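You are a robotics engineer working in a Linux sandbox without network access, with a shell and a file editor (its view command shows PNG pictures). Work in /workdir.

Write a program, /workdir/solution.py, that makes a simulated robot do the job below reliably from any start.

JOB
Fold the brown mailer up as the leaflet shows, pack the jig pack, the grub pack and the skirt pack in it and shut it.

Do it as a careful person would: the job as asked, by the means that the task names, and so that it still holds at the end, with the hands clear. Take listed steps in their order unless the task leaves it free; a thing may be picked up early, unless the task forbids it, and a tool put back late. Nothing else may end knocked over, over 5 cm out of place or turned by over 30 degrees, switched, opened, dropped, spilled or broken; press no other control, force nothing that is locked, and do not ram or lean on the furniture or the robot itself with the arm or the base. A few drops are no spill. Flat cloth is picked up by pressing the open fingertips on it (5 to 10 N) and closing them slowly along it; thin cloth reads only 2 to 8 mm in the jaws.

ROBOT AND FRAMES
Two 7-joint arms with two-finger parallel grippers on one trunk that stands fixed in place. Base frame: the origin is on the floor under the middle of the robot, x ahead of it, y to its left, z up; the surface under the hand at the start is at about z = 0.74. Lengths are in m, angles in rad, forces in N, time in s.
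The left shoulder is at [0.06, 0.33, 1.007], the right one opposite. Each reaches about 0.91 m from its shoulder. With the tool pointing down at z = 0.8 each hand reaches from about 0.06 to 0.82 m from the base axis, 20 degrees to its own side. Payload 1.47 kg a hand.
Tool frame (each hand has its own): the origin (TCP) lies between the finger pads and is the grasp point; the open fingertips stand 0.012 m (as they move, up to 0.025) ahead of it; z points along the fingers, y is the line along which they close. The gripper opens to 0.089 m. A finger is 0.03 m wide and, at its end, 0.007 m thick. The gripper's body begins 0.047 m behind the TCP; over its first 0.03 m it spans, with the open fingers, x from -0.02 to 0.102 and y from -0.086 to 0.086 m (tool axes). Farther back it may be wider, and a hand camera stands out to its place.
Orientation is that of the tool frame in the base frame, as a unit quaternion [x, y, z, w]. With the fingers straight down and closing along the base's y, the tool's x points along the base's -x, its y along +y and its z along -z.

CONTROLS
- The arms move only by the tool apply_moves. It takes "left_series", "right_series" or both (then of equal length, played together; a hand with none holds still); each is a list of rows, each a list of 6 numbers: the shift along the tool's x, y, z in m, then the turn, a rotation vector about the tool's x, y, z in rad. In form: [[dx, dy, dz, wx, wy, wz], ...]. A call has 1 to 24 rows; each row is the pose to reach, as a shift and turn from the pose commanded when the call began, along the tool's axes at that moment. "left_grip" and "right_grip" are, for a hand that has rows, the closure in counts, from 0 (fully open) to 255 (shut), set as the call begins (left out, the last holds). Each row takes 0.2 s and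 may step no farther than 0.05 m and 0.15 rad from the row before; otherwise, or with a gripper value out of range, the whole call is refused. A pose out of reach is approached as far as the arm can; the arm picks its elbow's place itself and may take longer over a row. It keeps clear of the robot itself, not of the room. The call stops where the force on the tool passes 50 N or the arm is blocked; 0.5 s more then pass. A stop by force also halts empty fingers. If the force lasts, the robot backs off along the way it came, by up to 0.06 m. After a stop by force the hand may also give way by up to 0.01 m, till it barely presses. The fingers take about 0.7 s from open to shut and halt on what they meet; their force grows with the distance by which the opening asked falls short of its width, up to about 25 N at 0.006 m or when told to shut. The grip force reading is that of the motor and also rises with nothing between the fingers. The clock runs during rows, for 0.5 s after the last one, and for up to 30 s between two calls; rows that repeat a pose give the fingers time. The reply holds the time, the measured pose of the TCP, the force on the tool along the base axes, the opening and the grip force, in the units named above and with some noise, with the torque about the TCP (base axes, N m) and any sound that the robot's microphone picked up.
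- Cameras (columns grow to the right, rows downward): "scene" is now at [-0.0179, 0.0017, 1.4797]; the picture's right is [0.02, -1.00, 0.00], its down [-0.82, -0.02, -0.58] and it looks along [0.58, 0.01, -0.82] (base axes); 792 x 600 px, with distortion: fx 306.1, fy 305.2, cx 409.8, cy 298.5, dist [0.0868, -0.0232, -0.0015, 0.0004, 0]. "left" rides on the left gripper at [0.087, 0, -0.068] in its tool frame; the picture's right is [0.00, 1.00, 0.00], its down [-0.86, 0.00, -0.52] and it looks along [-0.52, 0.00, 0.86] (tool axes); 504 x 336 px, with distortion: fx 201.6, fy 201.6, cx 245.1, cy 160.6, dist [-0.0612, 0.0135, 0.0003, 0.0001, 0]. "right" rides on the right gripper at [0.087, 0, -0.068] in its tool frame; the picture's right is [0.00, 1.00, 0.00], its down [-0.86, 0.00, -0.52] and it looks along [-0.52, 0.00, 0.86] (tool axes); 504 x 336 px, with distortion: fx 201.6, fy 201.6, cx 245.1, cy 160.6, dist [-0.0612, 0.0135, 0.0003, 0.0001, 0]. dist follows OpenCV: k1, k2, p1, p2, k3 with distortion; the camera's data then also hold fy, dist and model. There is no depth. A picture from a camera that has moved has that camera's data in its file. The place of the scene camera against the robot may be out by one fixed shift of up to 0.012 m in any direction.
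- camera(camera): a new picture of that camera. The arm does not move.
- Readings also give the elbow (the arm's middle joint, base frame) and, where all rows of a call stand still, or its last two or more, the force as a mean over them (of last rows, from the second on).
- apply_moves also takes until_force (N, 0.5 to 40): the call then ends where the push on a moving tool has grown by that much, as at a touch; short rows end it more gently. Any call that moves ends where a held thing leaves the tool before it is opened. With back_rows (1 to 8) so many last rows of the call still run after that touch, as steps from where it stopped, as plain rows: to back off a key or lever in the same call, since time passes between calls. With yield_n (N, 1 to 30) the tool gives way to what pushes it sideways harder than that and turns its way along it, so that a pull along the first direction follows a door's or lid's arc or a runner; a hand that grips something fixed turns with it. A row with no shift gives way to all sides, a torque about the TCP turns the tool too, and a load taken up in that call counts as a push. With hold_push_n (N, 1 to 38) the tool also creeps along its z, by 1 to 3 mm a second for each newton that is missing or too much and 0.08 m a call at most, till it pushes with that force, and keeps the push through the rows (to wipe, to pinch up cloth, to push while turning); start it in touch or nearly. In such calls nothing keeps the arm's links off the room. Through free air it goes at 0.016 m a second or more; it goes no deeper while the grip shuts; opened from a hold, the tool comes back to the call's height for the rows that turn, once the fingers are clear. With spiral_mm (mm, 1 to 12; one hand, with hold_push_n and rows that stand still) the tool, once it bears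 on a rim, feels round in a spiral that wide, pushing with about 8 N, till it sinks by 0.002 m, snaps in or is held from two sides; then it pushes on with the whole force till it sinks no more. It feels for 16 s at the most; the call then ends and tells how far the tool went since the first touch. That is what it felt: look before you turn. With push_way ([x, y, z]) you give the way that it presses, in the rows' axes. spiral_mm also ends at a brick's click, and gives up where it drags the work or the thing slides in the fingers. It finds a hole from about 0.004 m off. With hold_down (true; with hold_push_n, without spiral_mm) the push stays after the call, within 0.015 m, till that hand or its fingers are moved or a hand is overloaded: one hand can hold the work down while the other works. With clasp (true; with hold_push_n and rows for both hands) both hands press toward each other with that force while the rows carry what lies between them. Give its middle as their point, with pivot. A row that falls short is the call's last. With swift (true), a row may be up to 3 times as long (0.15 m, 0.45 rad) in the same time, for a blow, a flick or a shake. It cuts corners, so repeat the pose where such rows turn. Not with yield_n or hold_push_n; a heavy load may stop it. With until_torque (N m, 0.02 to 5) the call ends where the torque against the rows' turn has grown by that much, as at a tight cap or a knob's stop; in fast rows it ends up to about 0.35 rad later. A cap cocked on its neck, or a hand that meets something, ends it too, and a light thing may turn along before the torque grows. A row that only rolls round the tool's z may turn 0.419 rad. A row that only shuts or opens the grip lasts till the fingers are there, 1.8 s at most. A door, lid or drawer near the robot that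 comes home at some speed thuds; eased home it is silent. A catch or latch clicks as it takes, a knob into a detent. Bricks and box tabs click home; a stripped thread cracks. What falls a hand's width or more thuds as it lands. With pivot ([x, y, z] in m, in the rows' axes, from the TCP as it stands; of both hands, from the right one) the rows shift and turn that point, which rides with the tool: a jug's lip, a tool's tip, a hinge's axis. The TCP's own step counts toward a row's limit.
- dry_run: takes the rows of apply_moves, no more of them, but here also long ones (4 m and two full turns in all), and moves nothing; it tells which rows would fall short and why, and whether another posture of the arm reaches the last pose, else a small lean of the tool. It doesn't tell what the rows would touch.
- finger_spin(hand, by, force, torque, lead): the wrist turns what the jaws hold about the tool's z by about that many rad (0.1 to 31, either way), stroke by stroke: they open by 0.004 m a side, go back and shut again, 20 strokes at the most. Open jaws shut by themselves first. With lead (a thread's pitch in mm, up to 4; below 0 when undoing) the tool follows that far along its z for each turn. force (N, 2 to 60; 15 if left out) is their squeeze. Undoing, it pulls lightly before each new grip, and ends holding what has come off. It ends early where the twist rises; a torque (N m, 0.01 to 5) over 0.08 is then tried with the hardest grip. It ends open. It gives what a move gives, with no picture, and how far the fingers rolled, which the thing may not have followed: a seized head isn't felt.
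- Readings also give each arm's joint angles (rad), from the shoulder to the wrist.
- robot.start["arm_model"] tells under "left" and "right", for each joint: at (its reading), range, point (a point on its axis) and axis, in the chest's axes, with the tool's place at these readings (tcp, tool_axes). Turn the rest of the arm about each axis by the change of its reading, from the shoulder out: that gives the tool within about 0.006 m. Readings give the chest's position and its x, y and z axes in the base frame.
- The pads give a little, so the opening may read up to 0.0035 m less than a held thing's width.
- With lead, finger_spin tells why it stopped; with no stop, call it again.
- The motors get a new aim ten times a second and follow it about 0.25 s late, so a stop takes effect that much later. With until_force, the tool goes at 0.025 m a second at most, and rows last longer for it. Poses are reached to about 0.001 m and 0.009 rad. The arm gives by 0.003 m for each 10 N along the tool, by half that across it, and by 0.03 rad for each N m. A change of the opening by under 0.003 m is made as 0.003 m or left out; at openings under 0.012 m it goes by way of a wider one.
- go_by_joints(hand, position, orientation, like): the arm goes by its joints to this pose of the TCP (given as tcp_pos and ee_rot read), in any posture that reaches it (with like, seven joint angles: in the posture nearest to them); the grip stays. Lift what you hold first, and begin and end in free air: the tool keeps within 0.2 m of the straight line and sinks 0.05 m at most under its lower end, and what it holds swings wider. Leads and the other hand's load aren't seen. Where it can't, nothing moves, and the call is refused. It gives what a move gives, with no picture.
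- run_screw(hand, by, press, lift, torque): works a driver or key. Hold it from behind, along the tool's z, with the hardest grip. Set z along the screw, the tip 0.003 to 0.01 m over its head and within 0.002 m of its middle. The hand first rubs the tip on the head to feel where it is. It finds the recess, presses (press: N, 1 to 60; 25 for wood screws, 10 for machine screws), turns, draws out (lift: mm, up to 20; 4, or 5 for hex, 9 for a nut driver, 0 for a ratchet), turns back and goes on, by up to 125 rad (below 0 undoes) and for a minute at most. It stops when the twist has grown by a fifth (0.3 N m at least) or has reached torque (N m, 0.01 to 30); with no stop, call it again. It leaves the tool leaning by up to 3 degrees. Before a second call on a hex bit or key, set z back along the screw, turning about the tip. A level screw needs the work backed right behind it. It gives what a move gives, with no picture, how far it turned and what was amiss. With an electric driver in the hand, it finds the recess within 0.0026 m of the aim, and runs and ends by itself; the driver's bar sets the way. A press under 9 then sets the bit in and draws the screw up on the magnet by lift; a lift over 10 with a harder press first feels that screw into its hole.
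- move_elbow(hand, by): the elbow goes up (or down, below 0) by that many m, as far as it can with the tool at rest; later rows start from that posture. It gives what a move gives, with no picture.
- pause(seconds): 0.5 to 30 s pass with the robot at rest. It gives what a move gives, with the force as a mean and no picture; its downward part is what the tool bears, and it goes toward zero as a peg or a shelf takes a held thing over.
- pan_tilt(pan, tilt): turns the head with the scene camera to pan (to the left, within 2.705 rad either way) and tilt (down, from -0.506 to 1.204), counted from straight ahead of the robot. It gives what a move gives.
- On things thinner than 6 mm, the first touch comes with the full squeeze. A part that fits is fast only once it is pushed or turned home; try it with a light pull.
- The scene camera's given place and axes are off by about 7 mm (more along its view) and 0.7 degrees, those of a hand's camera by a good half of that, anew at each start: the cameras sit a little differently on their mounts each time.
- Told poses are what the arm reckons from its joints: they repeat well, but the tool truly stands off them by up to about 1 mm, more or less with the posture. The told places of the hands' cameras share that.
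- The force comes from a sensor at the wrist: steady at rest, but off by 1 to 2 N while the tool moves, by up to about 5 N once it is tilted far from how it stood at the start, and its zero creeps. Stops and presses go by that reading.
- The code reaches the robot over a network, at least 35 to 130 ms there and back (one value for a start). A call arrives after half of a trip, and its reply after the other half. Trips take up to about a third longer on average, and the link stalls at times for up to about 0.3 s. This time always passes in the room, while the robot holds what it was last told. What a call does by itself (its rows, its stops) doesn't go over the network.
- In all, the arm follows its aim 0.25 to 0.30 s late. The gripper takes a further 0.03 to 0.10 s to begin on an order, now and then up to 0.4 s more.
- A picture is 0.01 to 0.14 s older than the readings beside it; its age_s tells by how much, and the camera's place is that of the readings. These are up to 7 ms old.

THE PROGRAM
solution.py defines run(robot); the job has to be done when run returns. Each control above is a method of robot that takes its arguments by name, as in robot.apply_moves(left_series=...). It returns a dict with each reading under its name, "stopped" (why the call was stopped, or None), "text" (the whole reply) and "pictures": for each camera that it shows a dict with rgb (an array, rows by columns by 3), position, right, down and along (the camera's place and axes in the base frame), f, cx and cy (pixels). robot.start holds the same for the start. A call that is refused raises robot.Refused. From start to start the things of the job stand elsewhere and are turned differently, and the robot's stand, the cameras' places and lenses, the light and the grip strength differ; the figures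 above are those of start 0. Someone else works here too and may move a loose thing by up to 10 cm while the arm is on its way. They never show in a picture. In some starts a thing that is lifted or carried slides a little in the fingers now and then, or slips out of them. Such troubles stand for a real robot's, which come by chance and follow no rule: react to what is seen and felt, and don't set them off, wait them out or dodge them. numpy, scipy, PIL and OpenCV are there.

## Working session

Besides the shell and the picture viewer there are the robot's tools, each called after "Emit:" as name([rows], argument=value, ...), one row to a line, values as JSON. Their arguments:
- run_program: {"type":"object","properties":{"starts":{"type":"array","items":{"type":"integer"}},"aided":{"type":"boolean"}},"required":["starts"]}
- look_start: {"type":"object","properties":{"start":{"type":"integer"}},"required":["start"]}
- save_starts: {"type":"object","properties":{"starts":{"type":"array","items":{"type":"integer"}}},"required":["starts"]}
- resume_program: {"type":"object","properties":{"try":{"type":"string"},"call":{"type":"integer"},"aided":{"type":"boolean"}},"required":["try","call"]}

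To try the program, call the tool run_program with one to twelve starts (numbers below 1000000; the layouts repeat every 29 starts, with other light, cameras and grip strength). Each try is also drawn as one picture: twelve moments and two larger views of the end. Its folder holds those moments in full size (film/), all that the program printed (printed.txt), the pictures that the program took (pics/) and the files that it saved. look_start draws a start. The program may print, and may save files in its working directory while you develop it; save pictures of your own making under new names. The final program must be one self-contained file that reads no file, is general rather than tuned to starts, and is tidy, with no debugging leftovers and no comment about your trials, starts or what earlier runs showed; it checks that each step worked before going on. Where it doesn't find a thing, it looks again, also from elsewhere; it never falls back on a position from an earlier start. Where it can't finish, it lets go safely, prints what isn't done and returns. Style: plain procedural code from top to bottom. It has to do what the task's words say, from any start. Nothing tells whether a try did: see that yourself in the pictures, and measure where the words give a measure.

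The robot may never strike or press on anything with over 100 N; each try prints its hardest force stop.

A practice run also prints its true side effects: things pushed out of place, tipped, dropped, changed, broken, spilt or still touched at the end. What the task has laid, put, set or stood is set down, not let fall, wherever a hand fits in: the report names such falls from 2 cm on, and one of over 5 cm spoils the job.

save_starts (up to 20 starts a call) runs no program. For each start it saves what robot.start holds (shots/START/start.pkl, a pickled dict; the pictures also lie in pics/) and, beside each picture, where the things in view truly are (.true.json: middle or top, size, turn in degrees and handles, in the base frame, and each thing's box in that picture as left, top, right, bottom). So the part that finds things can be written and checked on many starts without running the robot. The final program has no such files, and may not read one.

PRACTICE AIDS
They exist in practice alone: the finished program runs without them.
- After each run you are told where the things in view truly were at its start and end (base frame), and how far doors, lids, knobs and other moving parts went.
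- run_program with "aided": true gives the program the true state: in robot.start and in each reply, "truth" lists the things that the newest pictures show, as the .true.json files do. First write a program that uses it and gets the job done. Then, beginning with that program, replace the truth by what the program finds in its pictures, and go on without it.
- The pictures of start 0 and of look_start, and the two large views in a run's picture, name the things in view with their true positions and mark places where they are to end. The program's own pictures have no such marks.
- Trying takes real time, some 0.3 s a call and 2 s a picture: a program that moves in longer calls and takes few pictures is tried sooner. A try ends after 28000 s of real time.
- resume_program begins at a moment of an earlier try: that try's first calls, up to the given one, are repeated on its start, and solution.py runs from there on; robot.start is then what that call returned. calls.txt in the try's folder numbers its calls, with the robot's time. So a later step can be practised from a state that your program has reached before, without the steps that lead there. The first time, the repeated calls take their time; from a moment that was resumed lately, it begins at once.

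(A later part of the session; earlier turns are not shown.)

```bash
cd /workdir/dev; sed -n 1,420p stages.py
```

```text
DOWN = (0, 0, -1)
FRONT_HINGE = np.array([-0.0665, 0, 0.0015])
BACK_HINGE = np.array([0.0665, 0, 0.0015])
SLOTS = {'jig': 0.056, 'grub': -0.056, 'skirt': 0.0}


def lookout(s, heading=None):
    heading = heading or 73 * s
    x = np.array([cos(heading), sin(heading), 0])
    return np.array([0.48 - 0.06 * (heading > 90), 0.17 + 0.22 * s, W['table'] + 0.32]), frame(-UP - 0.2 * x, x)


def stand_back():
    paths = {}
    for s in HAND:
        rise = max(0, W['table'] + 0.25 - W['aim'][s][0][2])
        paths[s] = [shifted(W['aim'][s], rise * UP), lookout(s)]
    try:
        move_both(paths, widths={s: 0.088 for s in HAND if s == 1 or not W['carrying']})
    except Setback:
        if any(measured(s)[0][2] < W['table'] + 0.24 for s in HAND):
            raise
    for s in HAND:
        swing(s, lookout(s))


def back_off():
    """Loosen the fingers, unless they carry a pack, and draw each low hand back along them."""
    for s in HAND:
        p, R = measured(s)
        if p[2] < W['table'] + 0.28:
            loosen = 0.0015 < opening(s) < 0.05 and not (s == -1 and W['carrying'])
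            with suppress(Setback):
                move(s, (p, R), rest=2, width=opening(s) + 0.015 if loosen else None)
                W['aim'][s] = measured(s)
                shift(s, -0.07 * R[:, 2], step=0.02)


def inspect(doubtful=None):
    stand_back()
    try:
        look(doubtful)
    except Setback:
        for s in HAND:
            swing(s, lookout(s, 135))
        look({name: angle for name, angle in W['folds'].items() if name not in W['fixed']} | (doubtful or {}))
        stand_back()


def survey():
    """Find the flat blank and the table's edge, and gauge the cameras' mounts on the blank."""
    for heading in (135, 110, 150):
        for s in HAND:
            swing(s, lookout(s, heading))
        views = snapshots(('left', 'right'))
        for s in HAND:
            swing(s, lookout(s))
        views += snapshots()
        W['mounts'] = {name: np.zeros(6) for name in W['mounts']}
        W['box'], _, miss = fit(views, search_blank(views), {}, {}, tuple(W['mounts']), (14, 12, 8, 5, 3, 3, 3))
        W['edge'] = table_edge([view for view in views if view['name'] != 'scene'])
        seen()
        if W['edge'] and np.median(np.abs(miss)) < 0.5 and all(well_seen([view], W['box'], {}, fit([view], W['box'], {}, {}, (), (3,))[2]) for view in views):
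            return
    raise Setback('the blank or the edge of the table was not found')


def bear_down(hands, push, zero):
    """Lower these hands until each presses on the table with this force."""
    for _ in range(8):
        missing = {s: push * UP - (force(s) - zero[s]) for s in hands}
        note('hold', *[force(s) - zero[s] for s in hands])
        if all(m[2] < 0.2 * push for m in missing.values()):
            return
        paths = {}
        for s, m in missing.items():
            inward = unit(np.array([0.06, 0.33 * s, 0]) - W['aim'][s][0] * [1, 1, 0])
            ahead = m[2] * (0.0002 * inward - 0.00065 * UP) - 0.0003 * m * [1, 1, 0]
            paths[s] = [shifted(W['aim'][s], ahead * min(1, 0.007 / np.linalg.norm(ahead)))]
        move_both(paths, step=0.004, rest=2)
    raise Setback('the mailer could not be pressed down')


def touching(s, u, v, z, x):
    """Pose in which the shut fingers just touch the flat card."""
    pose = at(s, (u, v, 0.003), z, x)
    return shifted(pose, UP * (0.015 * abs(pose[1][2, 0]) + 0.006 * abs(pose[1][2, 1])))


def press_on(poses, push, height=0.16):
    move_both({s: [shifted(p, height * UP)] for s, p in poses.items()}, widths={s: 0 for s in poses})
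    check_unmoved()
    move_both({s: [shifted(p, 0.03 * UP), shifted(p, 0.004 * UP)] for s, p in poses.items()}, rest=2)
    zero = {s: force(s) for s in poses}
    move_both({s: [p, shifted(p, -0.0004 * push * UP)] for s, p in poses.items()}, step=0.003, rest=2)
    bear_down(poses, push, zero)


def hold(s, u, v, z, x, push=14.0):
    W['held'] = touching(s, u, v, z, x)
    press_on({s: W['held']}, push)


def let_go(s, rise=0.16):
    pose = W['held']
    move(s, pose, shifted(pose, 0.004 * UP), step=0.01)
    move(s, shifted(pose, rise * UP))


def from_shoulder(s, p):
    return np.hypot(p[0] - 0.06, p[1] - 0.33 * s)


def leading(s, goal):
    """1 if this side of the blank has to go toward the front to reach the goal, else -1."""
    start = W['box']
    before, ahead = spot(s, (0, 0.175, 0)), way(s, (1, 0, 0))
    W['box'] = goal
    travel = (spot(s, (0, 0.175, 0)) - before) @ (ahead + way(s, (1, 0, 0)))
    W['box'] = start
    return 1 if travel < 0 else -1


def slide_to(goal):
    """Push the flat blank with a fingertip in a corner between side flap and ear on either side."""
    def fingertip(s, clear=0.0):
        p = np.array([ends[s] * (0.068 + clear), 0.177 + clear, 0])
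        tilt = np.interp(from_shoulder(s, spot(s, p)), [0.2, 0.32, 0.6, 0.74], [-20, 0, 0, 26])
        pose = at(s, p, (sin(tilt), 0, -cos(tilt)), (1, 0, 0), corner=-0.015 * ends[s])
        return shifted(pose, UP * 0.03 * max(0, -ends[s] * sin(tilt)))

    start = W['box'].copy()
    ends = {s: leading(s, goal) for s in HAND}
    press_on({s: fingertip(s, 0.009) for s in ends}, 1.5, 0.1)
    sink = {s: (measured(s)[0] - fingertip(s, 0.009)[0] + 0.0008) * UP for s in ends}
    note('touch', sink)
    move_both({s: [shifted(fingertip(s, 0.009), sink[s])] for s in ends})
    paths = {s: [] for s in ends}
    for k in np.linspace(0, 1, 9):
        W['box'] = start + k * (goal - start)
        for s in ends:
            paths[s].append(shifted(fingertip(s), sink[s]))
    move_both(paths, step=0.012, rest=2)
    note('slid', force(1), force(-1), ends)
    move_both({s: [shifted(fingertip(s, 0.004), 0.004 * UP), shifted(fingertip(s, 0.004), 0.14 * UP)] for s in ends})


def bring_to_edge():
    goal = np.array([W['edge'] + np.interp(W['edge'], [0.25, 0.39], [0.109, 0.101]), 0.19, 0])
    for _ in range(6):
        if np.all(np.abs(W['box'] - goal) < [0.006, 0.02, 4]):
            return
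        direct = all(leading(s, goal) == 1 for s in HAND)
        slide_to(goal if direct else goal + (0.06, 0, 0))
        inspect()
    raise Setback('the blank could not be slid to the table edge')


def overbend(s, push, hinge, zero, corner=0.015, goal=145):
    extra = 0.0
    for _ in range(6):
        p = tip_in_box(s, corner=corner)
        angle = np.degrees(np.arctan2(p[2] - 0.0033, (p[0] - hinge) * np.sign(hinge)))
        felt = np.linalg.norm(force(s) - zero)
        note('overbend', round(angle, 1), force(s) - zero)
        if angle > goal - 2 or felt > 12:
            break
        extra += min(0.005, 0.0012 * (goal - angle))
        move(s, shifted(push(138), -extra * UP), step=0.003, rest=2)
    wait(4)
    note('held')


def front_wall(s=-1):
    def push(a, r=0.060):
        lean = np.interp(a, [45, 90, 135], [np.interp(W['box'][0], [0.355, 0.4], [26, 38]), 25, 3])
        radial, out = np.array([-cos(a), 0, sin(a)]), np.array([-sin(a), 0, -cos(a)])
        back = np.array([-sin(lean), 0, cos(lean)])
        p = 0.0735 * radial - np.interp(a, [0, 25], [0.024, 0.0735 - r]) * back if a < 90 - lean else r * radial
        return at(s, FRONT_HINGE + p + 0.0015 * out + (0, 0.07, 0), -back + (0, -0.12, 0), (1, 0, 0), corner=0.015)

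    bring_to_edge()
    hold(-s, 0.016, 0.0, (0, -0.5, -0.87), (1, 0, 0), 15)
    before = at(s, (-0.149, 0.07, -0.02), (0.1, -0.12, -1), (1, 0, 0), corner=0.015)
    move(s, shifted(before, 0.15 * UP), width=0)
    move(s, before, shifted(push(0), way(s, (-0.003, 0, -0.003))), step=0.03, rest=2)
    zero = force(s)
    move(s, shifted(push(12), way(s, (-0.001, 0, 0))), push(25), step=0.008, rest=2)
    note('front 25', force(s) - zero)
    move(s, *[push(a) for a in range(34, 139, 8)], rest=2)
    overbend(s, push, -0.0665, zero)
    move(s, *[push(a) for a in range(138, 70, -16)], shifted(push(70), 0.1 * UP))
    note('front wall')
    let_go(-s)


def tipped(s, pose, point, axis, angle):
    """A pose turned about a line that is given in the mailer's frame."""
    about, step = spot(s, np.array(point)), turn(way(s, axis), angle)
    return about + step @ (pose[0] - about), step @ pose[1]


def grip_front(s):
    upright = at(s, (-0.0665, 0.04, 0.044), (0, -sin(38), -cos(38)), (0, -1, 0))
    pose = tipped(s, upright, FRONT_HINGE, (0, -s, 0), np.clip(94 - W['folds']['front'], 0, 12))
    move(s, shifted(pose, 0.14 * UP), width=0.05)
    check_unmoved()
    move(s, shifted(pose, 0.05 * UP), pose, rest=2)
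    zero = force(s)
    move(s, pose, width=0, rest=3)
    note('gripped', force(s) - zero, opening(s))
    check_grip(s)
    move(s, upright, rest=2)
    bear_down([s], 3.0, {s: zero})


def check_grip(s):
    if not 0.0013 < opening(s) < 0.008:
        raise Setback('the card is not between the fingers')


def release_front(s):
    shift(s, 0.0015 * UP)
    shift(s, 0, width=0.05, rest=2)
    shift(s, 0.14 * UP)


def work_place(y, yaw=0):
    return np.array([np.clip(0.46, W['edge'] + 0.104, W['edge'] + 0.184), y, yaw])


def carry_to(s, goal):
    """Take the mailer by its front wall, draw it to the goal and keep hold of it there."""
    grip_front(s)
    p, R = W['aim'][s]
    start, centre, path = W['box'], spot(s, np.zeros(3)), []
    for k in np.linspace(0, 1, 7):
        W['box'], step = start + k * (goal - start), turn(UP, k * (goal[2] - start[2]))
        path.append((spot(s, 0.004 * UP) + step @ (p - centre), step @ R))
    move(s, *path, shifted(path[-1], -0.004 * UP), step=0.02)
    note('carried', force(s), opening(s))
    check_grip(s)
    W['folds']['front'] = 90
    look()
    if np.any(np.abs(W['box'] - goal) > (0.012, 0.02, 4)):
        raise Setback('the mailer has slipped in the fingers')


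def rolled(s, angle, foot):
    """Pose in which the hand on the front wall tips the mailer onto its own side, about a line foot from the middle."""
    return tipped(s, W['aim'][s], (0, foot, 0), (-s, 0, 0), angle)


def behind(a, r, v, gap):
    return BACK_HINGE + turn((0, -1, 0), a) @ (r, v, -gap)


def hook(s, a, out=0.0):
    """Shut fingers under the side edge of the tuck flap, with the back wall raised by a."""
    z = unit((np.interp(a, [15, 60, 105], [-0.05, 0.05, -0.1]), -0.82, -0.57))
    p = behind(a, 0.236, 0.0925 + out, np.interp(a, [20, 70], [0.0, 0.007])) + 0.025 * z
    p[2] = max(p[2], 0.028)
    return at(s, p, z, (0, -1, 0), corner=np.interp(a, [20, 80], [0.015, 0.0]))


def raise_back(s=1):
    """Tip the blank, get a finger under the tuck flap and lift the back wall for the first time."""
    carry_to(-s, work_place(0.17, 20))
    level = W['aim'][-s]
    move(s, shifted(hook(s, 5, 0.04), 0.14 * UP), width=0)
    move(s, hook(s, 5, 0.04))
    move(-s, rolled(-s, 12, 0.26), step=0.012, rest=2)
    note('tilted', force(-s))
    move(s, hook(s, 5), hook(s, 11), rest=2)
    move(-s, level, step=0.008, rest=2)
    note('level', force(s), force(-s))
    release_front(-s)
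    hold(-s, 0.0, 0.05, (0.15, -0.5, -0.85), (0, 1, 0), 15)
    note('holding', force(s))
    move(s, *[hook(s, a) for a in np.linspace(20, 95, 11)], step=0.025, rest=4)
    note('back up', force(s), force(-s))
    move(s, *[hook(s, a) for a in range(87, 20, -9)], hook(s, 24, 0.06))
    note('back released')
    let_go(-s)


def crease_back(s=1):
    def press(a, r=0.06):
        z = (np.interp(a, [105, 135], [-0.5, -0.05]), np.interp(a, [110, 130], [-0.6, -0.2]), -1)
        return at(s, behind(a, r, 0.065, 0.007), z, (0, -1, 0))

    if np.any(np.abs(W['box'] - work_place(0.17, 18)) > (0.025, 0.03, 8)):
        carry_to(-s, work_place(0.17, 20))
        release_front(-s)
        inspect()
    start = W['folds']['back'] - 9
    hold(-s, 0.0, 0.235, (0, -0.4, -0.92), (0, 1, 0))
    move(s, shifted(hook(s, start, 0.1), 0.06 * UP), width=0)
    move(s, hook(s, start, 0.06), hook(s, start), rest=2)
    zero = force(s)
    move(s, *[hook(s, a) for a in np.linspace(start, 105, 9)])
    note('back 105', force(s) - zero)
    move(s, press(110, 0.23), press(112, 0.15), press(117, 0.12), press(123, 0.09), press(129), press(135), press(138), step=0.02, rest=2)
    overbend(s, press, 0.0665, zero, 0.0)
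    move(s, press(135), press(120), press(105), *[shifted(press(105), way(s, by)) for by in ((0.06, 0.02, 0), (0.08, 0.16, 0.05))], step=0.02)
    note('back wall')
    let_go(-s)


def ears(s, peak=162):
    z, x = (0, -0.8, -0.6), (1, 0, 0)

    def finger(end, a, clear=0.0):
        """Fingertip against the outside of the ear at this end, when that is folded in by a."""
        along, normal = np.array([-end * sin(a), cos(a), 0]), np.array([end * cos(a), sin(a), 0])
        corner = (0.069 * end, 0.105, 0.024) + 0.046 * along + (0.0015 + 0.005 * sin(a) + clear) * normal
        return at(s, corner + (0.015 * end * np.clip(cos(a) * 3, -1, 1), 0, 0), z, x)

    carry_to(-s, work_place(0.22 - 0.03 * s))
    out = way(s, (0, 0.06, 0.02))
    move(s, shifted(finger(1, 0, 0.02), out + way(s, (0, 0.03, 0.1))), width=0)
    for end in (1, -1):
        start = finger(end, 0, 0.02)
        move(s, shifted(start, out), start, *[finger(end, a) for a in np.linspace(0, peak, 12)], rest=8)
        note('ear in', force(s))
        move(s, *[finger(end, a) for a in (145, 125, 105, 85, 65)], shifted(finger(end, 65), out + way(s, (0, 0.02, 0))))
        note('ear')
    release_front(-s)


def pad(s, v, h, lean, tilt, width, finger):
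    """Tip of the outer (1) or inner (-1) finger at v, h; leaning outward and tilted to the front."""
    x = np.array([cos(tilt), 0, sin(tilt)])
    z = np.array([sin(tilt) * cos(lean), -sin(lean), -cos(tilt) * cos(lean)])
    return at(s, (-0.003 - 0.016 * sin(lean), v, h), z, x, width, (0, finger, 0))


def side_up(s):
    def raising(a):
        lean, tilt = np.interp(a, [30, 90], [42, 8]), np.interp(a, [20, 70], [0, 28])
        v, h = 0.108 + 0.151 * cos(a) + 0.0015 * sin(a), 0.151 * sin(a)
        reach = np.interp(a, [12, 30], [0.022, 0.016])
        return pad(s, v - reach * sin(lean), max(h - reach * cos(lean), 0.009), lean, tilt, 0.06, 1)

    first = shifted(raising(8), way(s, (0, 0.075, 0)))
    move(s, shifted(first, 0.12 * UP), width=0.06)
    level = W['aim'][-s]
    move(-s, rolled(-s, 7, 0.1095 if HAND[-s] + ' wall' in W['fixed'] else 0.26), step=0.01)
    note('rolled', force(-s))
    move(s, shifted(raising(8), way(s, (0, 0.03, 0.06))), shifted(raising(8), way(s, (0, 0.03, 0))), raising(8), raising(14), rest=2)
    note('under', force(s))
    move(-s, level, step=0.005, rest=2)
    note('level', force(s), force(-s))
    move(s, *[raising(a) for a in np.linspace(14, 90, 11)], rest=2)
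    note('wall up', force(s))
    move(s, *[raising(a) for a in (80, 70, 60, 50)], shifted(raising(50), way(s, (0, 0.02, 0.04))))
    note('wall free', force(s))


def hold_lid(s):
    """Take the lid by its top corner and hold the back wall upright with it, so that the back ear lies low."""
    def corner(angle, back=0.0):
        z = np.array([0, -cos(30), -sin(30)])
        upright = at(s, np.array([0.0665, 0.062, 0.189]) - back * z, z, UP)
        return tipped(s, upright, BACK_HINGE, (0, -s, 0), angle - 90)

    angle = W['folds']['back']
    move(s, shifted(W['aim'][s], way(s, (0, 0.08, 0.04))), corner(angle, 0.12), width=0.088)
    check_unmoved()
    move(s, corner(angle), rest=1)
    zero = force(s)
    move(s, corner(angle), width=0, rest=4)
    note('lid gripped', force(s) - zero, opening(s))
    check_grip(s)
    move(s, *[corner(a) for a in np.linspace(angle, 91, 5)], step=0.01, rest=2)
    note('lid upright', force(s) - zero)
    bear_down([s], 2.5, {s: zero})
    W['folds']['back'] = 90
    look()


def release_lid(s):
    shift(s, 0.001 * UP)
    shift(s, 0, width=0.05, rest=2)
    shift(s, -0.1 * W['aim'][s][1][:, 2])


def astride(s, h):
    """Fingers on either side of the rolled side wall, tilted so that the camera clears the lid."""
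    return at(s, (-0.003, 0.1045, h), (sin(26), 0, -cos(26)), (1, 0, 0))


def inner(s, v, h, lean, width=0.07):
    return pad(s, v, h, lean, 26 + lean / 8, width, -1)


def roll_over(s):
    """Stand the side wall up and bend its upper part inward."""
    def raising(a):
        return inner(s, 0.108 + 0.12 * cos(a) + 0.012 * sin(a), 0.12 * sin(a) - 0.012 * cos(a), np.interp(a, [40, 90], [55, 45]))

    def rolling(top, lean, r=0.035):
        a = top + np.interp(top, [0, 20], [0, 15])
        v = 0.108 - 0.007 * sin(top) - r * sin(a) + 0.0015 * cos(a) + 0.004 * max(0, cos(a))
        return inner(s, v, 0.0745 + 0.007 * cos(top) + r * cos(a) + 0.005 * sin(a), lean)

    low = min(36, W['folds'][HAND[s] + ' wall'] - 2)
    swing(s, shifted(raising(low), way(s, (0, 0.035, 0.16))))
    move(s, shifted(raising(low), way(s, (0, 0.035, 0))), *[raising(a) for a in np.linspace(low, 90, 7)], rest=2, width=0.07)
    nn(s, 'wall up')
    move(s, rolling(0, 45), rolling(20, 58), rolling(40, 50), rolling(56, 42), rolling(75, 30), rolling(90, 22), step=0.008, rest=2)
    nn(s, 'over')


def stand_again(s):
    """Stand a side wall up whose upper part is already bent inward."""
    def outer(v, h, lean=40, width=0.088):
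        return pad(s, v, h, lean, 26 + lean / 8, width, 1)

    move(s, outer(0.2, 0.12), width=0.088)
```

```bash
cd /workdir/dev; sed -n 420,819p stages.py; cat start.py; cat real.py
```

```text
    move(s, outer(0.2, 0.12), width=0.088)
    move(s, outer(0.2, 0.04), outer(0.14, 0.04), outer(0.111, 0.052), step=0.015, rest=2)
    nn(s, 'wall up again')
    move(s, outer(0.111, 0.052, 28, 0.058), width=0.058, rest=2)


def roll_down(s):
    """Bend the inner wall down between the fingers till it lies against the outer one."""
    for a, lean, r in ((30, 12, 0.036), (45, 4, 0.038), (60, 0, 0.042), (68, 0, 0.054)):
        v, h = 0.101 - (r + 0.007) * cos(a) - 0.0015 * sin(a), 0.0745 - r * sin(a) + 0.005 * cos(a)
        w = (0.1105 - v) / cos(lean) + 0.002
        move(s, inner(s, v, h, lean, w), width=w, step=0.006, rest=2)
        nn(s, 'down', a)
    for w, h in ((0.027, 0.027), (0.019, 0.03)):
        move(s, inner(s, 0.112 - w, h, 0, w), width=w, rest=2)
        nn(s, 'in', w)
    for h in (0.033, 0.037, 0.027, 0.037, 0.027, 0.037):
        move(s, astride(s, h), width=0, step=0.002, rest=3)
        nn(s, 'squeeze')
        if opening(s) < 0.012:
            break
    if not 0.006 < opening(s) < 0.014:
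        raise Setback('the inner wall has not gone down')
    move(s, astride(s, 0.028), step=0.004)


def press_home(s):
    """Press the doubled wall down; True once its two tabs have clicked into the floor."""
    move(s, W['aim'][s], width=0.0105, rest=3)
    nn(s, 'closed')
    zero = force(s)
    for h in (0.018, 0.014, 0.010):
        if W['heard'].count('click') < 2 and (force(s) - zero)[2] < 14 or h == 0.018:
            move(s, astride(s, h), step=0.004, rest=2)
            nn(s, 'press')
    move(s, astride(s, 0.025), step=0.004, rest=2)
    return W['heard'].count('click') > 1


def rock(s):
    """Work a jammed inner wall loose under a light push, and take a new grip on it."""
    move(s, astride(s, 0.028), width=0, rest=3)
    for lean in (0, 2, 4, 0, -2, -4, 0):
        move(s, tipped(s, astride(s, 0.018), (0, 0.1045, 0.075), (s, 0, 0), lean), step=0.004, rest=2)
        nn(s, 'rock', lean)
    move(s, astride(s, 0.028), step=0.004, rest=2)
    move(s, astride(s, 0.028), width=0.03, rest=2)
    move(s, astride(s, 0.021), step=0.004, rest=2)
    move(s, astride(s, 0.021), width=0, rest=3)


def side_wall(s):
    side, first = HAND[s], 'back' not in W['fixed']
    bent = W['folds'][side + ' wall'] > 30 and W['folds'][side + ' top'] + W['folds'][side + ' inner'] > 60
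    carry_to(-s, work_place(0.23, 28) if first else np.array([max(0.46, W['edge'] + 0.104), 0.15, 0]))
    if W['folds'][side + ' wall'] < 32:
        side_up(s)
        move(s, shifted(W['aim'][s], 0.1 * UP), lookout(s), width=0.088)
        swing(s, lookout(s))
        look({side + ' wall': 39})
        if W['folds'][side + ' wall'] < 30:
            raise Setback('the side wall has not come up')
    if first:
        release_front(-s)
        hold_lid(-s)
    W['heard'] = ''
    if bent:
        stand_again(s)
    else:
        roll_over(s)
    roll_down(s)
    for _ in range(3):
        if press_home(s):
            break
        rock(s)
    move(s, astride(s, 0.025), width=0.03, rest=2)
    nn(s, 'opened')
    move(s, shifted(astride(s, 0.13), way(s, (-0.04, 0, 0))))
    if first:
        release_lid(-s)
    else:
        release_front(-s)


LID_HINGE = np.array([0.0665, 0, 0.074])


def on_lid(lid):
    """Axes of the lid when shut by this angle: away from its inner face, sideways, along it."""
    return turn((0, -1, 0), lid) @ np.diag([-1.0, 1, 1])


def both(pose_of):
    return {s: pose_of(s) for s in HAND}


def fold_wings(peak=96):
    def pinch(s, w, back=0.0):
        out = np.array([-sin(w), cos(w), 0])
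        z = -sin(30) * out - cos(30) * UP
        return at(s, LID_HINGE + (0, 0.097, 0.089) + 0.037 * out - back * z, z, -out)

    move_both(both(lambda s: [pinch(s, 0, 0.14)]), widths={1: 0.06, -1: 0.06})
    check_unmoved()
    move_both(both(lambda s: [pinch(s, 0, 0.04), pinch(s, 0)]), rest=1)
    move_both(both(lambda s: [pinch(s, 0)]), rest=4, widths={1: 0, -1: 0})
    note('wings gripped', opening(1), opening(-1), force(1), force(-1))
    move_both(both(lambda s: [pinch(s, w) for w in np.linspace(0, peak, 15)]), rest=5)
    note('wings in', force(1), force(-1))
    move_both(both(lambda s: [pinch(s, w) for w in np.linspace(peak, 52, 7)]))
    move_both(both(lambda s: [pinch(s, 52)]), rest=2, widths={1: 0.03, -1: 0.03})
    move_both(both(lambda s: [pinch(s, 52, 0.05), (shifted(pinch(s, 52, 0.05), 0.04 * UP)[0], frame(DOWN, pinch(s, 52)[1][:, 0]))]))
    note('wings')


def fold_flap(s=1, peak=122):
    def pinch(a, back=0.0, sink=0.0):
        along = on_lid(a)[:, 2]
        z = -sin(38) * along - (0, cos(38), 0)
        return at(s, LID_HINGE + (0, 0.066, 0.130 - sink) + 0.04 * along - back * z, z, -along)

    move(s, pinch(0, 0.08), width=0.07)
    check_unmoved()
    move(s, pinch(0), rest=1)
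    move(s, pinch(0), width=0, rest=4)
    note('flap gripped', opening(s), force(s))
    move(s, *[pinch(a, 0, 0.005) for a in np.linspace(0, peak, 15)], rest=5)
    note('flap in', force(s))
    move(s, *[pinch(a, 0, 0.002) for a in np.linspace(peak, 65, 7)], pinch(60))
    move(s, pinch(60), width=0.03, rest=2)
    move(s, pinch(60, 0.08), shifted(pinch(60, 0.1), 0.05 * UP))
    note('flap')


def squeeze_flap(s=1):
    """Roll the flap down with one finger and squeeze it to the lid with the other behind that."""
    def front(a, width, r=0.045):
        inward, side, along = on_lid(a).T
        return at(s, LID_HINGE + (0, 0, 0.130) + r * along - 0.0015 * inward, DOWN, (0, -1, 0), width, (-1, 0, 0))

    move(s, shifted(front(50, 0.06), 0.06 * UP), width=0.06)
    check_unmoved()
    move(s, *[front(a, 0.06) for a in range(50, 131, 10)], step=0.01, rest=2)
    note('flap down', force(s))
    for a in (145, 160, 172):
        width = 0.045 * sin(a) + 0.004
        move(s, front(a, width), width=width, step=0.005, rest=2)
        note('flap squeezed', a, force(s), opening(s))
    move(s, front(180, 0.003, 0.04), width=0.003, rest=12)
    note('flap flat', force(s), opening(s))
    move(s, front(140, 0.04, 0.04), width=0.04, step=0.01, rest=2)
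    move(s, front(110, 0.06), front(90, 0.06), shifted(front(90, 0.06), 0.05 * UP), width=0.06, step=0.015)
    note('flap free')


def wings_in(goal=58):
    def finger(s, lid, gap=0.0, sink=0.0):
        out, side, along = on_lid(lid).T
        z = -cos(25) * side - sin(25) * along
        return at(s, LID_HINGE + (0.092 - sink) * along + 0.007 * out + (0.1015 + gap) * side, z, -out)

    move_both(both(lambda s: [shifted(finger(s, 0, 0.09), 0.05 * UP), finger(s, 0, 0.05)]), widths={1: 0, -1: 0}, rest=2)
    check_unmoved()
    zero = both(force)
    gap = -0.003
    move_both(both(lambda s: [finger(s, 0, gap)]), step=0.008, rest=2)
    for _ in range(5):
        push = np.mean([(force(s) - zero[s]) @ way(s, (0, 1, 0)) for s in zero])
        note('clasp', gap, force(1) - zero[1], force(-1) - zero[-1])
        if push > 10:
            break
        gap -= 0.00025 * (13 - push)
        move_both(both(lambda s: [finger(s, 0, gap)]), rest=2)
    for lids in ((0, 5, 10, 15, 20), (26, 32, 38), np.linspace(44, goal, 4)):
        move_both(both(lambda s: [finger(s, lid, gap, 0.003) for lid in lids]), step=0.008, rest=2)
        note('lid', lids[-1], force(1) - zero[1], force(-1) - zero[-1])
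    move_both(both(lambda s: [finger(s, goal - 8, gap), finger(s, goal - 16, gap), finger(s, goal - 16, 0.01), finger(s, goal - 16, 0.06)]), step=0.01)
    note('wings inside')


def tuck_in(s=1):
    """One hand presses the lid down by its ridge while the other steers the flap inside the front wall."""
    def guide(lid, flap, clear=0.0):
        inward, side, along = on_lid(lid + flap).T
        p = LID_HINGE + 0.13 * on_lid(lid)[:, 2] + np.interp(lid, [55, 72], [0.044, 0.022]) * along - (0.0015 + clear) * inward + 0.04 * side
        return at(s, p, (np.interp(lid + flap, [130, 175], [0.1, 0.35]), -0.5, -0.87), (1, 0, 0), corner=0.015)

    def presser(lid, clear=0.0):
        p = LID_HINGE + 0.13 * on_lid(lid)[:, 2] + (0.005, 0.04, 0.003 + clear)
        return at(-s, p, (0, -0.5, -0.87), (1, 0, 0))

    start = min(W['folds']['lid'], 52)
    move_both({s: [shifted(guide(start, 90, 0.03), way(s, (0, 0.08, 0.05))), guide(start, 90, 0.02)],
               -s: [shifted(presser(start, 0.08), way(-s, (0, 0.08, 0))), presser(start, 0.04)]}, widths={1: 0, -1: 0})
    check_unmoved()
    move_both({s: [guide(start, 94)], -s: [presser(start)]}, step=0.012)
    for part in (((max(start, 46), 104), (53, 118)), ((58, 120), (62, 118)), ((66, 113), (72, 107))):
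        move_both({s: [guide(lid, flap) for lid, flap in part], -s: [presser(lid) for lid, flap in part]}, step=0.006, rest=2)
        note('tuck', part[-1], force(s), force(-s))
    move(s, shifted(guide(72, 107), way(s, (-0.02, 0.01, 0.008))), shifted(guide(72, 107), way(s, (-0.02, 0.1, 0.08))))
    note('guide away')
    move(-s, *[presser(lid) for lid in (78, 84, 88)], step=0.005, rest=2)
    note('tucked', force(-s))
    move(-s, presser(80), presser(80, 0.12), step=0.02)
    note('tucked')


def press_lid(s=1):
    def finger(h):
        return at(s, (-0.035, 0, h), (0, -0.2, -1), (0, -1, 0))

    move(s, finger(0.2), width=0)
    check_unmoved()
    move(s, finger(0.15), rest=2)
    zero = force(s)
    move(s, finger(0.11), step=0.02)
    for h in (0.084, 0.079, 0.076, 0.074, 0.072, 0.07):
        move(s, finger(h), step=0.005, rest=2)
        nn(s, 'press lid', h)
        if (force(s) - zero)[2] > 10:
            break
    move(s, finger(0.09), step=0.008)
    move(s, finger(0.2))


def gripping(R, middle):
    """Tool pose for a pack with this middle and these axes (x along it, z down)."""
    tool = frame(R @ (-0.12, 0, 1), R[:, 0])
    return middle + R @ (0.008, 0, 0.001) - tip_length(0.046) * tool[:, 2], tool


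def over_slot(v):
    """Poses on the way to a place on the mailer's floor, v left of its middle: before, above and at it."""
    lean = 16 * np.sign(v)
    R = frame(way(1, (0, sin(lean), -cos(lean))), way(1, (-1, 0, 0)))
    down = gripping(R, spot(1, (0.008, v, 0.012 + 0.023 * abs(sin(lean)))))
    above = shifted(down, -0.11 * R[:, 2])
    return shifted(above, way(1, (-0.03, 0, 0.03))), above, down


def beside():
    return gripping(frame(DOWN, way(1, (-1, 1, 0))), spot(1, (0, -0.28, 0.16)))


def look_inside(name):
    """Bring the right hand's camera over the floor of the mailer and note where the packs lie."""
    views = []
    for angle in (0, 17, -17):
        move(-1, tipped(1, at(1, (-0.04, -0.055, 0.19), (0, 0.27, -1), (0, 1, 0)), (0, 0, 0), (1, 0, 0), angle))
        views += snapshots(('right',))
        W['packs'] = {other: find_pack(views, other) for other in SLOTS}
        note('packs', {k: v and (in_box(v[0]).round(3).tolist(), round(v[1])) for k, v in W['packs'].items()})
        if stowed(name):
            break
    move(-1, beside())


def seek_pack(name):
    for x, y in ((0.42, -0.2), (0.55, -0.2), (0.42, 0.0)):
        swing(-1, (np.array([x, y, W['table'] + 0.32]), frame(DOWN, (-1, 1, 0))))
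        found = find_pack(snapshots(('scene', 'right')), name)
        if found:
            return found


def grasp(middle, yaw, height=0.0):
    bearing = np.degrees(np.arctan2(middle[1] + 0.33, middle[0] - 0.06))
    heading = bearing - 20 + (yaw - bearing + 20) % 180
    return gripping(frame(DOWN, (cos(heading), sin(heading), 0)), middle + height * UP)


def look_closely(name, found):
    """Find the pack again from just above it or, if a lamp glares on it there, from either side."""
    hover = grasp(*found, 0.14)
    if np.linalg.norm(in_box(found[0])) < 0.3:
        swing(-1, shifted(hover, 0.14 * UP))
    for side in (0, 1, -1):
        swing(-1, shifted(hover, 0.09 * side * hover[1][:, 1] + 0.14 * abs(side) * UP), 0.0 if side else 0.14)
        found = find_pack(snapshots(('right',)), name)
        if found:
            note('pack seen', found[0], round(found[1], 1))
            return found


def pick_pack(name, s=-1):
    """Pick a pack up across its width; False if it is not to be seen outside the mailer."""
    found = find_pack(W['views'], name) or seek_pack(name)
    for _ in range(4):
        if found is None or np.all(np.abs(in_box(found[0])[:2]) < (0.07, 0.11)):
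            return False
        before, found = found, look_closely(name, found)
        if found and np.linalg.norm(found[0] - before[0]) < 0.02 and abs(sin(found[1] - before[1])) < 0.2:
            break
        found = found or seek_pack(name)
    else:
        raise Setback(f'the {name} pack does not stay in one place')
    pose, hover = grasp(*found), grasp(*found, 0.14)
    if np.linalg.norm(hover[0] - W['aim'][s][0]) > 0.03:
        swing(s, hover, 0.14)
    move(s, hover, shifted(pose, 0.03 * UP), pose, rest=1, width=0.066)
    move(s, pose, width=0.04, rest=3)
    note('pack gripped', opening(s), force(s))
    W['carrying'] = pose
    check_pack()
    move(s, shifted(pose, 0.04 * UP), hover, step=0.03)
    return True


def check_pack(s=-1):
    if not 0.043 < opening(s) < 0.05:
        W['carrying'] = None
        raise Setback('no pack is between the fingers')


def lay_pack(v, s=-1):
    before, above, down = over_slot(v)
    move(s, before, step=0.04)
    note('pack over', opening(s), force(s))
    check_pack()
    check_unmoved()
    near = shifted(down, 0.18 * (above[0] - down[0]))
    move(s, above, near, down, step=0.015, rest=2)
    note('pack down', opening(s), force(s))
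    move(s, down, width=0.051, rest=2)
    W['carrying'] = None
    move(s, near, above, before, step=0.025)


def put_pack(name):
    in_hand = W['carrying'] or pick_pack(name)
    swing(-1, beside())
    if in_hand:
        lay_pack(SLOTS[name])
    look_inside(name)


def stowed(name):
    """Whether the pack lies flat on the mailer's floor, clear of where the wings and the tuck flap come down."""
    if not W['packs'].get(name):
        return False
    middle, yaw = W['packs'][name]
    u, v, _ = in_box(middle)
    along, across = abs(cos(yaw - W['box'][2])), abs(sin(yaw - W['box'][2]))
    return u - 0.0475 * along - 0.023 * across > -0.052 and u < 0.03 and abs(v) + 0.0475 * across + 0.023 * along < 0.093


def persist(what, step, outcome, done=None):
    """Repeat a step until a look confirms it; outcome gives folds as (angle expected, least that will do)."""
    expected = {name: angles[0] for name, angles in outcome.items()}
    for _ in range(4):
        try:
            step()
            finished = True
        except (Setback, W['robot'].Refused) as trouble:
            print(f'Trying again to {what}: {trouble}')
            note('TROUBLE', trouble)
            finished = False
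            back_off()
        inspect(expected)
        if (finished or not done) and all(W['folds'][name] > angles[1] for name, angles in outcome.items()) and (not done or done()):
            note('DONE', what)
            return
        note('NOT DONE', what)
    raise Setback(f'could not {what}')


def fold_ears(s):
    persist(f'fold the {HAND[s]} ears in', lambda: ears(s), {HAND[s] + ' front ear': (91, 65), HAND[s] + ' back ear': (87, 65)})


def fold_side(s):
    side = HAND[s]
    persist(f'fold the {side} side wall', lambda: side_wall(s), {side + ' wall': (90, 80), side + ' top': (83, 60), side + ' inner': (97, 75)})
    firm = {'front': 90, 'back': 90, side + ' wall': 90, side + ' top': 83, side + ' inner': 97, side + ' front ear': 90, side + ' back ear': 90}
    W['folds'].update(firm)
    W['fixed'] += firm


def fold_up():
    persist('fold the front wall', front_wall, {'front': (85, 72)})
    persist('raise the back wall', raise_back, {'back': (36, 24)})
    persist('fold the back wall', crease_back, {'back': (84, 70)})
    fold_ears(1)
    fold_ears(-1)
    fold_side(-1)
    fold_side(1)


def fill():
    for name in SLOTS:
        persist(f'pack the {name} pack', lambda: put_pack(name), {}, lambda: stowed(name))


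def shut():
    persist('fold the wings of the lid', fold_wings, {'left wing': (50, 30), 'right wing': (50, 30)})
    persist('fold the tuck flap', fold_flap, {'flap': (54, 40)})
    persist('crease the tuck flap', squeeze_flap, {'flap': (100, 80)})
    persist('put the wings inside', wings_in, {'lid': (40, 28), 'left wing': (88, 72), 'right wing': (88, 72)})
    persist('tuck the flap in', tuck_in, {'lid': (76, 65), 'flap': (100, 88), 'left wing': (89, 75), 'right wing': (89, 75)})
    persist('shut the lid', press_lid, {'lid': (90, 86.5), 'flap': (95, 80)})


def begin(robot):
    W.update(robot=robot, reply=robot.start, arms=robot.start['arm_model'], chest=np.array(robot.start['chest position']), table=0.74,
             heard='', tint={}, mounts={name: np.zeros(6) for name in ('scene', 'left', 'right')},
             folds={name: 0.0 for name in PANELS}, fixed=['floor'], packs={}, carrying=None)
    W['aim'] = both(measured)


def give_up():
    """Lay a pack that is still held back where it was taken, and take the hands away."""
    back_off()
    if W['carrying']:
        shift(-1, max(0, W['table'] + 0.16 - W['aim'][-1][0][2]) * UP)
        move(-1, shifted(W['carrying'], 0.14 * UP), shifted(W['carrying'], 0.002 * UP), step=0.03)
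        shift(-1, 0, width=0.066, rest=2)
        W['carrying'] = None
    stand_back()


def run(robot):
    begin(robot)
    steps = [('finding the blank', survey), ('folding the mailer up', fold_up), ('packing', fill), ('shutting the lid', shut)]
    try:
        while steps:
            steps[0][1]()
            steps.pop(0)
        print('The mailer is folded, packed and shut.')
    except (Setback, robot.Refused) as trouble:
        print(f'Stopped, as {trouble}. Not done: ' + ', '.join(name for name, _ in steps) + '.')
        try:
            give_up()
        except (Setback, robot.Refused) as trouble:
            print(f'The hands could not be taken clear: {trouble}')

np.set_printoptions(precision=4,suppress=True,linewidth=220)
import time
LOG=open('log.txt','w'); T0=time.time()
def say(*a):
    LOG.write(' '.join(str(x) for x in a)+'\n'); LOG.flush()
QUIET={'hold'}
STATE=open('state.txt','w'); JOINTS=open('joints.txt','w')
def plain(x):
    if isinstance(x,np.ndarray): return ('ARR',x.tolist())
    if isinstance(x,dict): return {k:plain(v) for k,v in x.items()}
    if isinstance(x,(list,tuple)): return type(x)(plain(v) for v in x)
    return x.item() if isinstance(x,np.generic) else x
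def arrays(x):
    if isinstance(x,tuple) and len(x)==2 and isinstance(x[0],str) and x[0]=='ARR': return np.array(x[1])
    if isinstance(x,dict): return {k:arrays(v) for k,v in x.items()}
    if isinstance(x,(list,tuple)): return type(x)(arrays(v) for v in x)
    return x
def resume(robot):
    RESUME=min(RESUMES,key=lambda r:abs(r[2]-robot.start['time_s']))
    W.update(arrays(RESUME[1])); W.update(robot=Count(robot),arms=MODEL,reply=robot.start,views=[]); W['robot'].n=RESUME[0]
    if 'left_tcp_pos' not in robot.start: wait(0.5)
    note('resumed'); return RESUME[3]
LAST={}; TRUE={}; FRESH=set()
def short(n): return ''.join(w[0] for w in n.split()).upper() if n not in('lid',) else 'lid'
class Enough(Exception): pass
def note(tag,*a):
    if tag in QUIET: return
    ch=[]
    for n,x in TRUE.items():
        if 'now' in x and abs(x['now']-LAST.get(n,0))>0.9: ch.append('%s=%.0f'%(short(n),x['now'])); LAST[n]=x['now']
        if n=='brown mailer' or n.endswith('pack') or n=='order board':
            pose=(round(x['centre'][0],3),round(x['centre'][1],3),round(x['centre'][2],3),round(x['yaw']+90*(n=='brown mailer')),x['tilt'])
            if n.endswith('pack') and 'brown mailer' in TRUE:
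                b=TRUE['brown mailer']; d=turn(UP,-b['yaw']-90)@(np.array(x['centre'])-[*b['centre'][:2],0.74])
                if abs(d[0])<0.08 and abs(d[1])<0.12:
                    pose=(*np.round(d,3).tolist(),round((x['yaw']-b['yaw'])%180-90),x['tilt'])
                    if n in LAST and np.all(np.abs(np.array(pose)-LAST[n])<(0.003,0.003,0.002,3,3)): continue
            if pose!=LAST.get(n): ch.append(n[:3]+str(pose).replace(' ','')); LAST[n]=pose
    STATE.write('%d %r\n'%(W['robot'].n,plain({k:v for k,v in W.items() if k not in('robot','reply','arms','views')}))); STATE.flush()
    for h in('left','right'):
        e=np.round(W['reply'].get(h+'_elbow',LAST.get(h,np.zeros(3))),2)
        if np.abs(e-LAST.get(h,0)).max()>0.12: ch.append('elbow%s%s'%(h[0].upper(),e)); LAST[h]=e
    say('%5.1f'%W['reply']['time_s'],'#%d'%W['robot'].n,tag,*[np.round(x,1) if isinstance(x,np.ndarray) and np.abs(x).max()>0.9 else np.round(x,4) if isinstance(x,float) else x for x in a],' '.join(ch))
    if tag=='NOT DONE':
        LAST['fails',a[0]]=LAST.get(('fails',a[0]),0)+1
        if LAST['fails',a[0]]>=TRIES: raise Enough
    if tag=='DONE' and (a[0]==UNTIL or W['reply']['time_s']>LIMIT): raise Enough
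NAMES={'front':'front wall','back':'back wall','lid':'lid','flap':'tuck flap'}
for h_ in('left','right'): NAMES.update({h_+' front ear':h_+' front ear',h_+' back ear':h_+' back ear',h_+' wing':h_+' lid wing',h_+' wall':h_+' outer wall',h_+' top':h_+' wall top',h_+' inner':h_+' inner wall'})
def seen():
    if 'brown mailer' not in TRUE: return note('seen',W['box'].round(3).tolist(),' '.join('%s %.0f'%(short(v),W['folds'][k]) for k,v in NAMES.items() if abs(W['folds'][k])>6))
    b=TRUE['brown mailer']; e=W['box']-[b['centre'][0],b['centre'][1],b['yaw']+90]
    note('seen',np.round(e*[1000,1000,1],1).tolist(),' '.join('%s %.0f/%.0f'%(short(v),W['folds'][k],TRUE[v]['now']) for k,v in NAMES.items() if v in FRESH and abs(W['folds'][k]-TRUE[v]['now'])>4))
class Count:
    def __init__(s,r): s.r=r; s.n=0; s.start=r.start; s.Refused=r.Refused; s.last=None
    def __getattr__(s,k):
        def f(**kw):
            s.n+=1
            try: r=getattr(s.r,k)(**kw)
            except s.Refused as e: s.n-=1; say('   REFUSED',k,str(e)[:300]); raise
            if k!='camera' or s.last!='camera': FRESH.clear()
            s.last=k
            if 'left_joint angles' in r: JOINTS.write('%d %s %s\n'%(s.n,k,' '.join('%.3f'%x for h in('left','right') for x in [*r[h+'_joint angles'],*r[h+'_elbow'],*r[h+'_tcp_pos']]))); JOINTS.flush()
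            if 'right_elbow' in r and r['right_elbow'][1]<-0.335 and s.n>1: say('   ELBOW #%d'%s.n,r['right_elbow'])
            for x in r.get('truth',[]): n=x['name'].replace('brown mailer ',''); TRUE[n]=x; FRESH.add(n)
            for key,v in r.items():
                if key.split('_',1)[-1] not in('tcp_pos','ee_rot','ft_force','ft_torque','width','grasp_force','joint angles','elbow','mean force') and key not in('taken','text','pictures','truth','time_s','chest position','chest axes','head pan, tilt') and v and 'joints allow' not in key and 'stop' not in key[:4] and k!='dry_run': say('   NOTE #%d'%s.n,key,':',str(v)[:200])
            return r
        return f
def err(s):
    p,R=measured(s); p0,R0=W['aim'][s]
    return 'err %s %.1f'%(np.round((p-p0)*1000,1),np.degrees(np.linalg.norm(rotvec(R@R0.T))))
def nn(s,*a): note(*a, force(s), err(s), opening(s))
def snap(*cams):
    for c in cams: W['robot'].camera(camera=c)
TRIES=3; UNTIL=None; LIMIT=1200
whole=run
def run(robot):
    try: main(robot)
    except Setback as e: note('SETBACK',e,force(1),force(-1))
    except Enough: pass
    say('real %.0f s'%(time.time()-T0))
MODEL={'left': {'at': [1.32121, -0.36774, -0.78714, 2.13454, -0.26861, 1.2816, -2.49792], 'range': [[-3.05433, 3.05433], [-2.02458, 2.05949], [-3.05433, 3.05433], [-0.05236, 3.15905], [-3.05433, 3.05433], [-1.65806, 3.10669], [-3.05433, 3.05433]], 'point': [[0.06, 0.33, 0.0], [0.06, 0.33, 0.0], [0.034, 0.4321, 0.2734], [0.0786, 0.4077, 0.2867], [0.37, 0.2135, 0.2611], [0.37, 0.2135, 0.2611], [0.4307, 0.1676, 0.1642]], 'axis': [[0.0, 0.0, -1.0], [0.969, 0.247, 0.0], [0.0888, -0.3484, -0.9331], [0.5207, 0.8149, -0.2547], [-0.7652, 0.5778, 0.2841], [0.6025, 0.7981, -0.0001], [-0.0008, 0.0008, 1.0]], 'slides': [False, False, False, False, False, False, False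], 'tcp': [0.4308, 0.1675, 0.0144], 'tool_axes': [[-1.0, 0.003, -0.0008], [0.003, 1.0, -0.0008], [0.0008, -0.0008, -1.0]]}, 'right': {'at': [0.64455, -0.18378, -0.39078, 2.09527, -0.07435, 1.21772, -2.85588], 'range': [[-3.05433, 3.05433], [-2.02458, 2.05949], [-3.05433, 3.05433], [-0.05236, 3.15905], [-3.05433, 3.05433], [-1.65806, 3.10669], [-3.05433, 3.05433]], 'point': [[0.06, -0.33, 0.0], [0.06, -0.33, 0.0], [0.0172, -0.3622, 0.2881], [0.0674, -0.3495, 0.2969], [0.403, -0.257, 0.251], [0.403, -0.257, 0.251], [0.4759, -0.2356, 0.1539]], 'axis': [[0.0, 0.0, 1.0], [-0.6008, 0.7994, 0.0], [-0.1461, -0.1098, 0.9832], [-0.2561, 0.9641, 0.0696], [0.9003, 0.2641, -0.346], [-0.2816, 0.9595, -0.0001], [-0.0001, -0.0002, -1.0]], 'slides': [False, False, False, False, False, False, False], 'tcp': [0.4759, -0.2356, 0.0041], 'tool_axes': [[-1.0, 0.0002, 0.0001], [0.0002, 1.0, -0.0001], [-0.0001, -0.0002, -1.0]]}}
```

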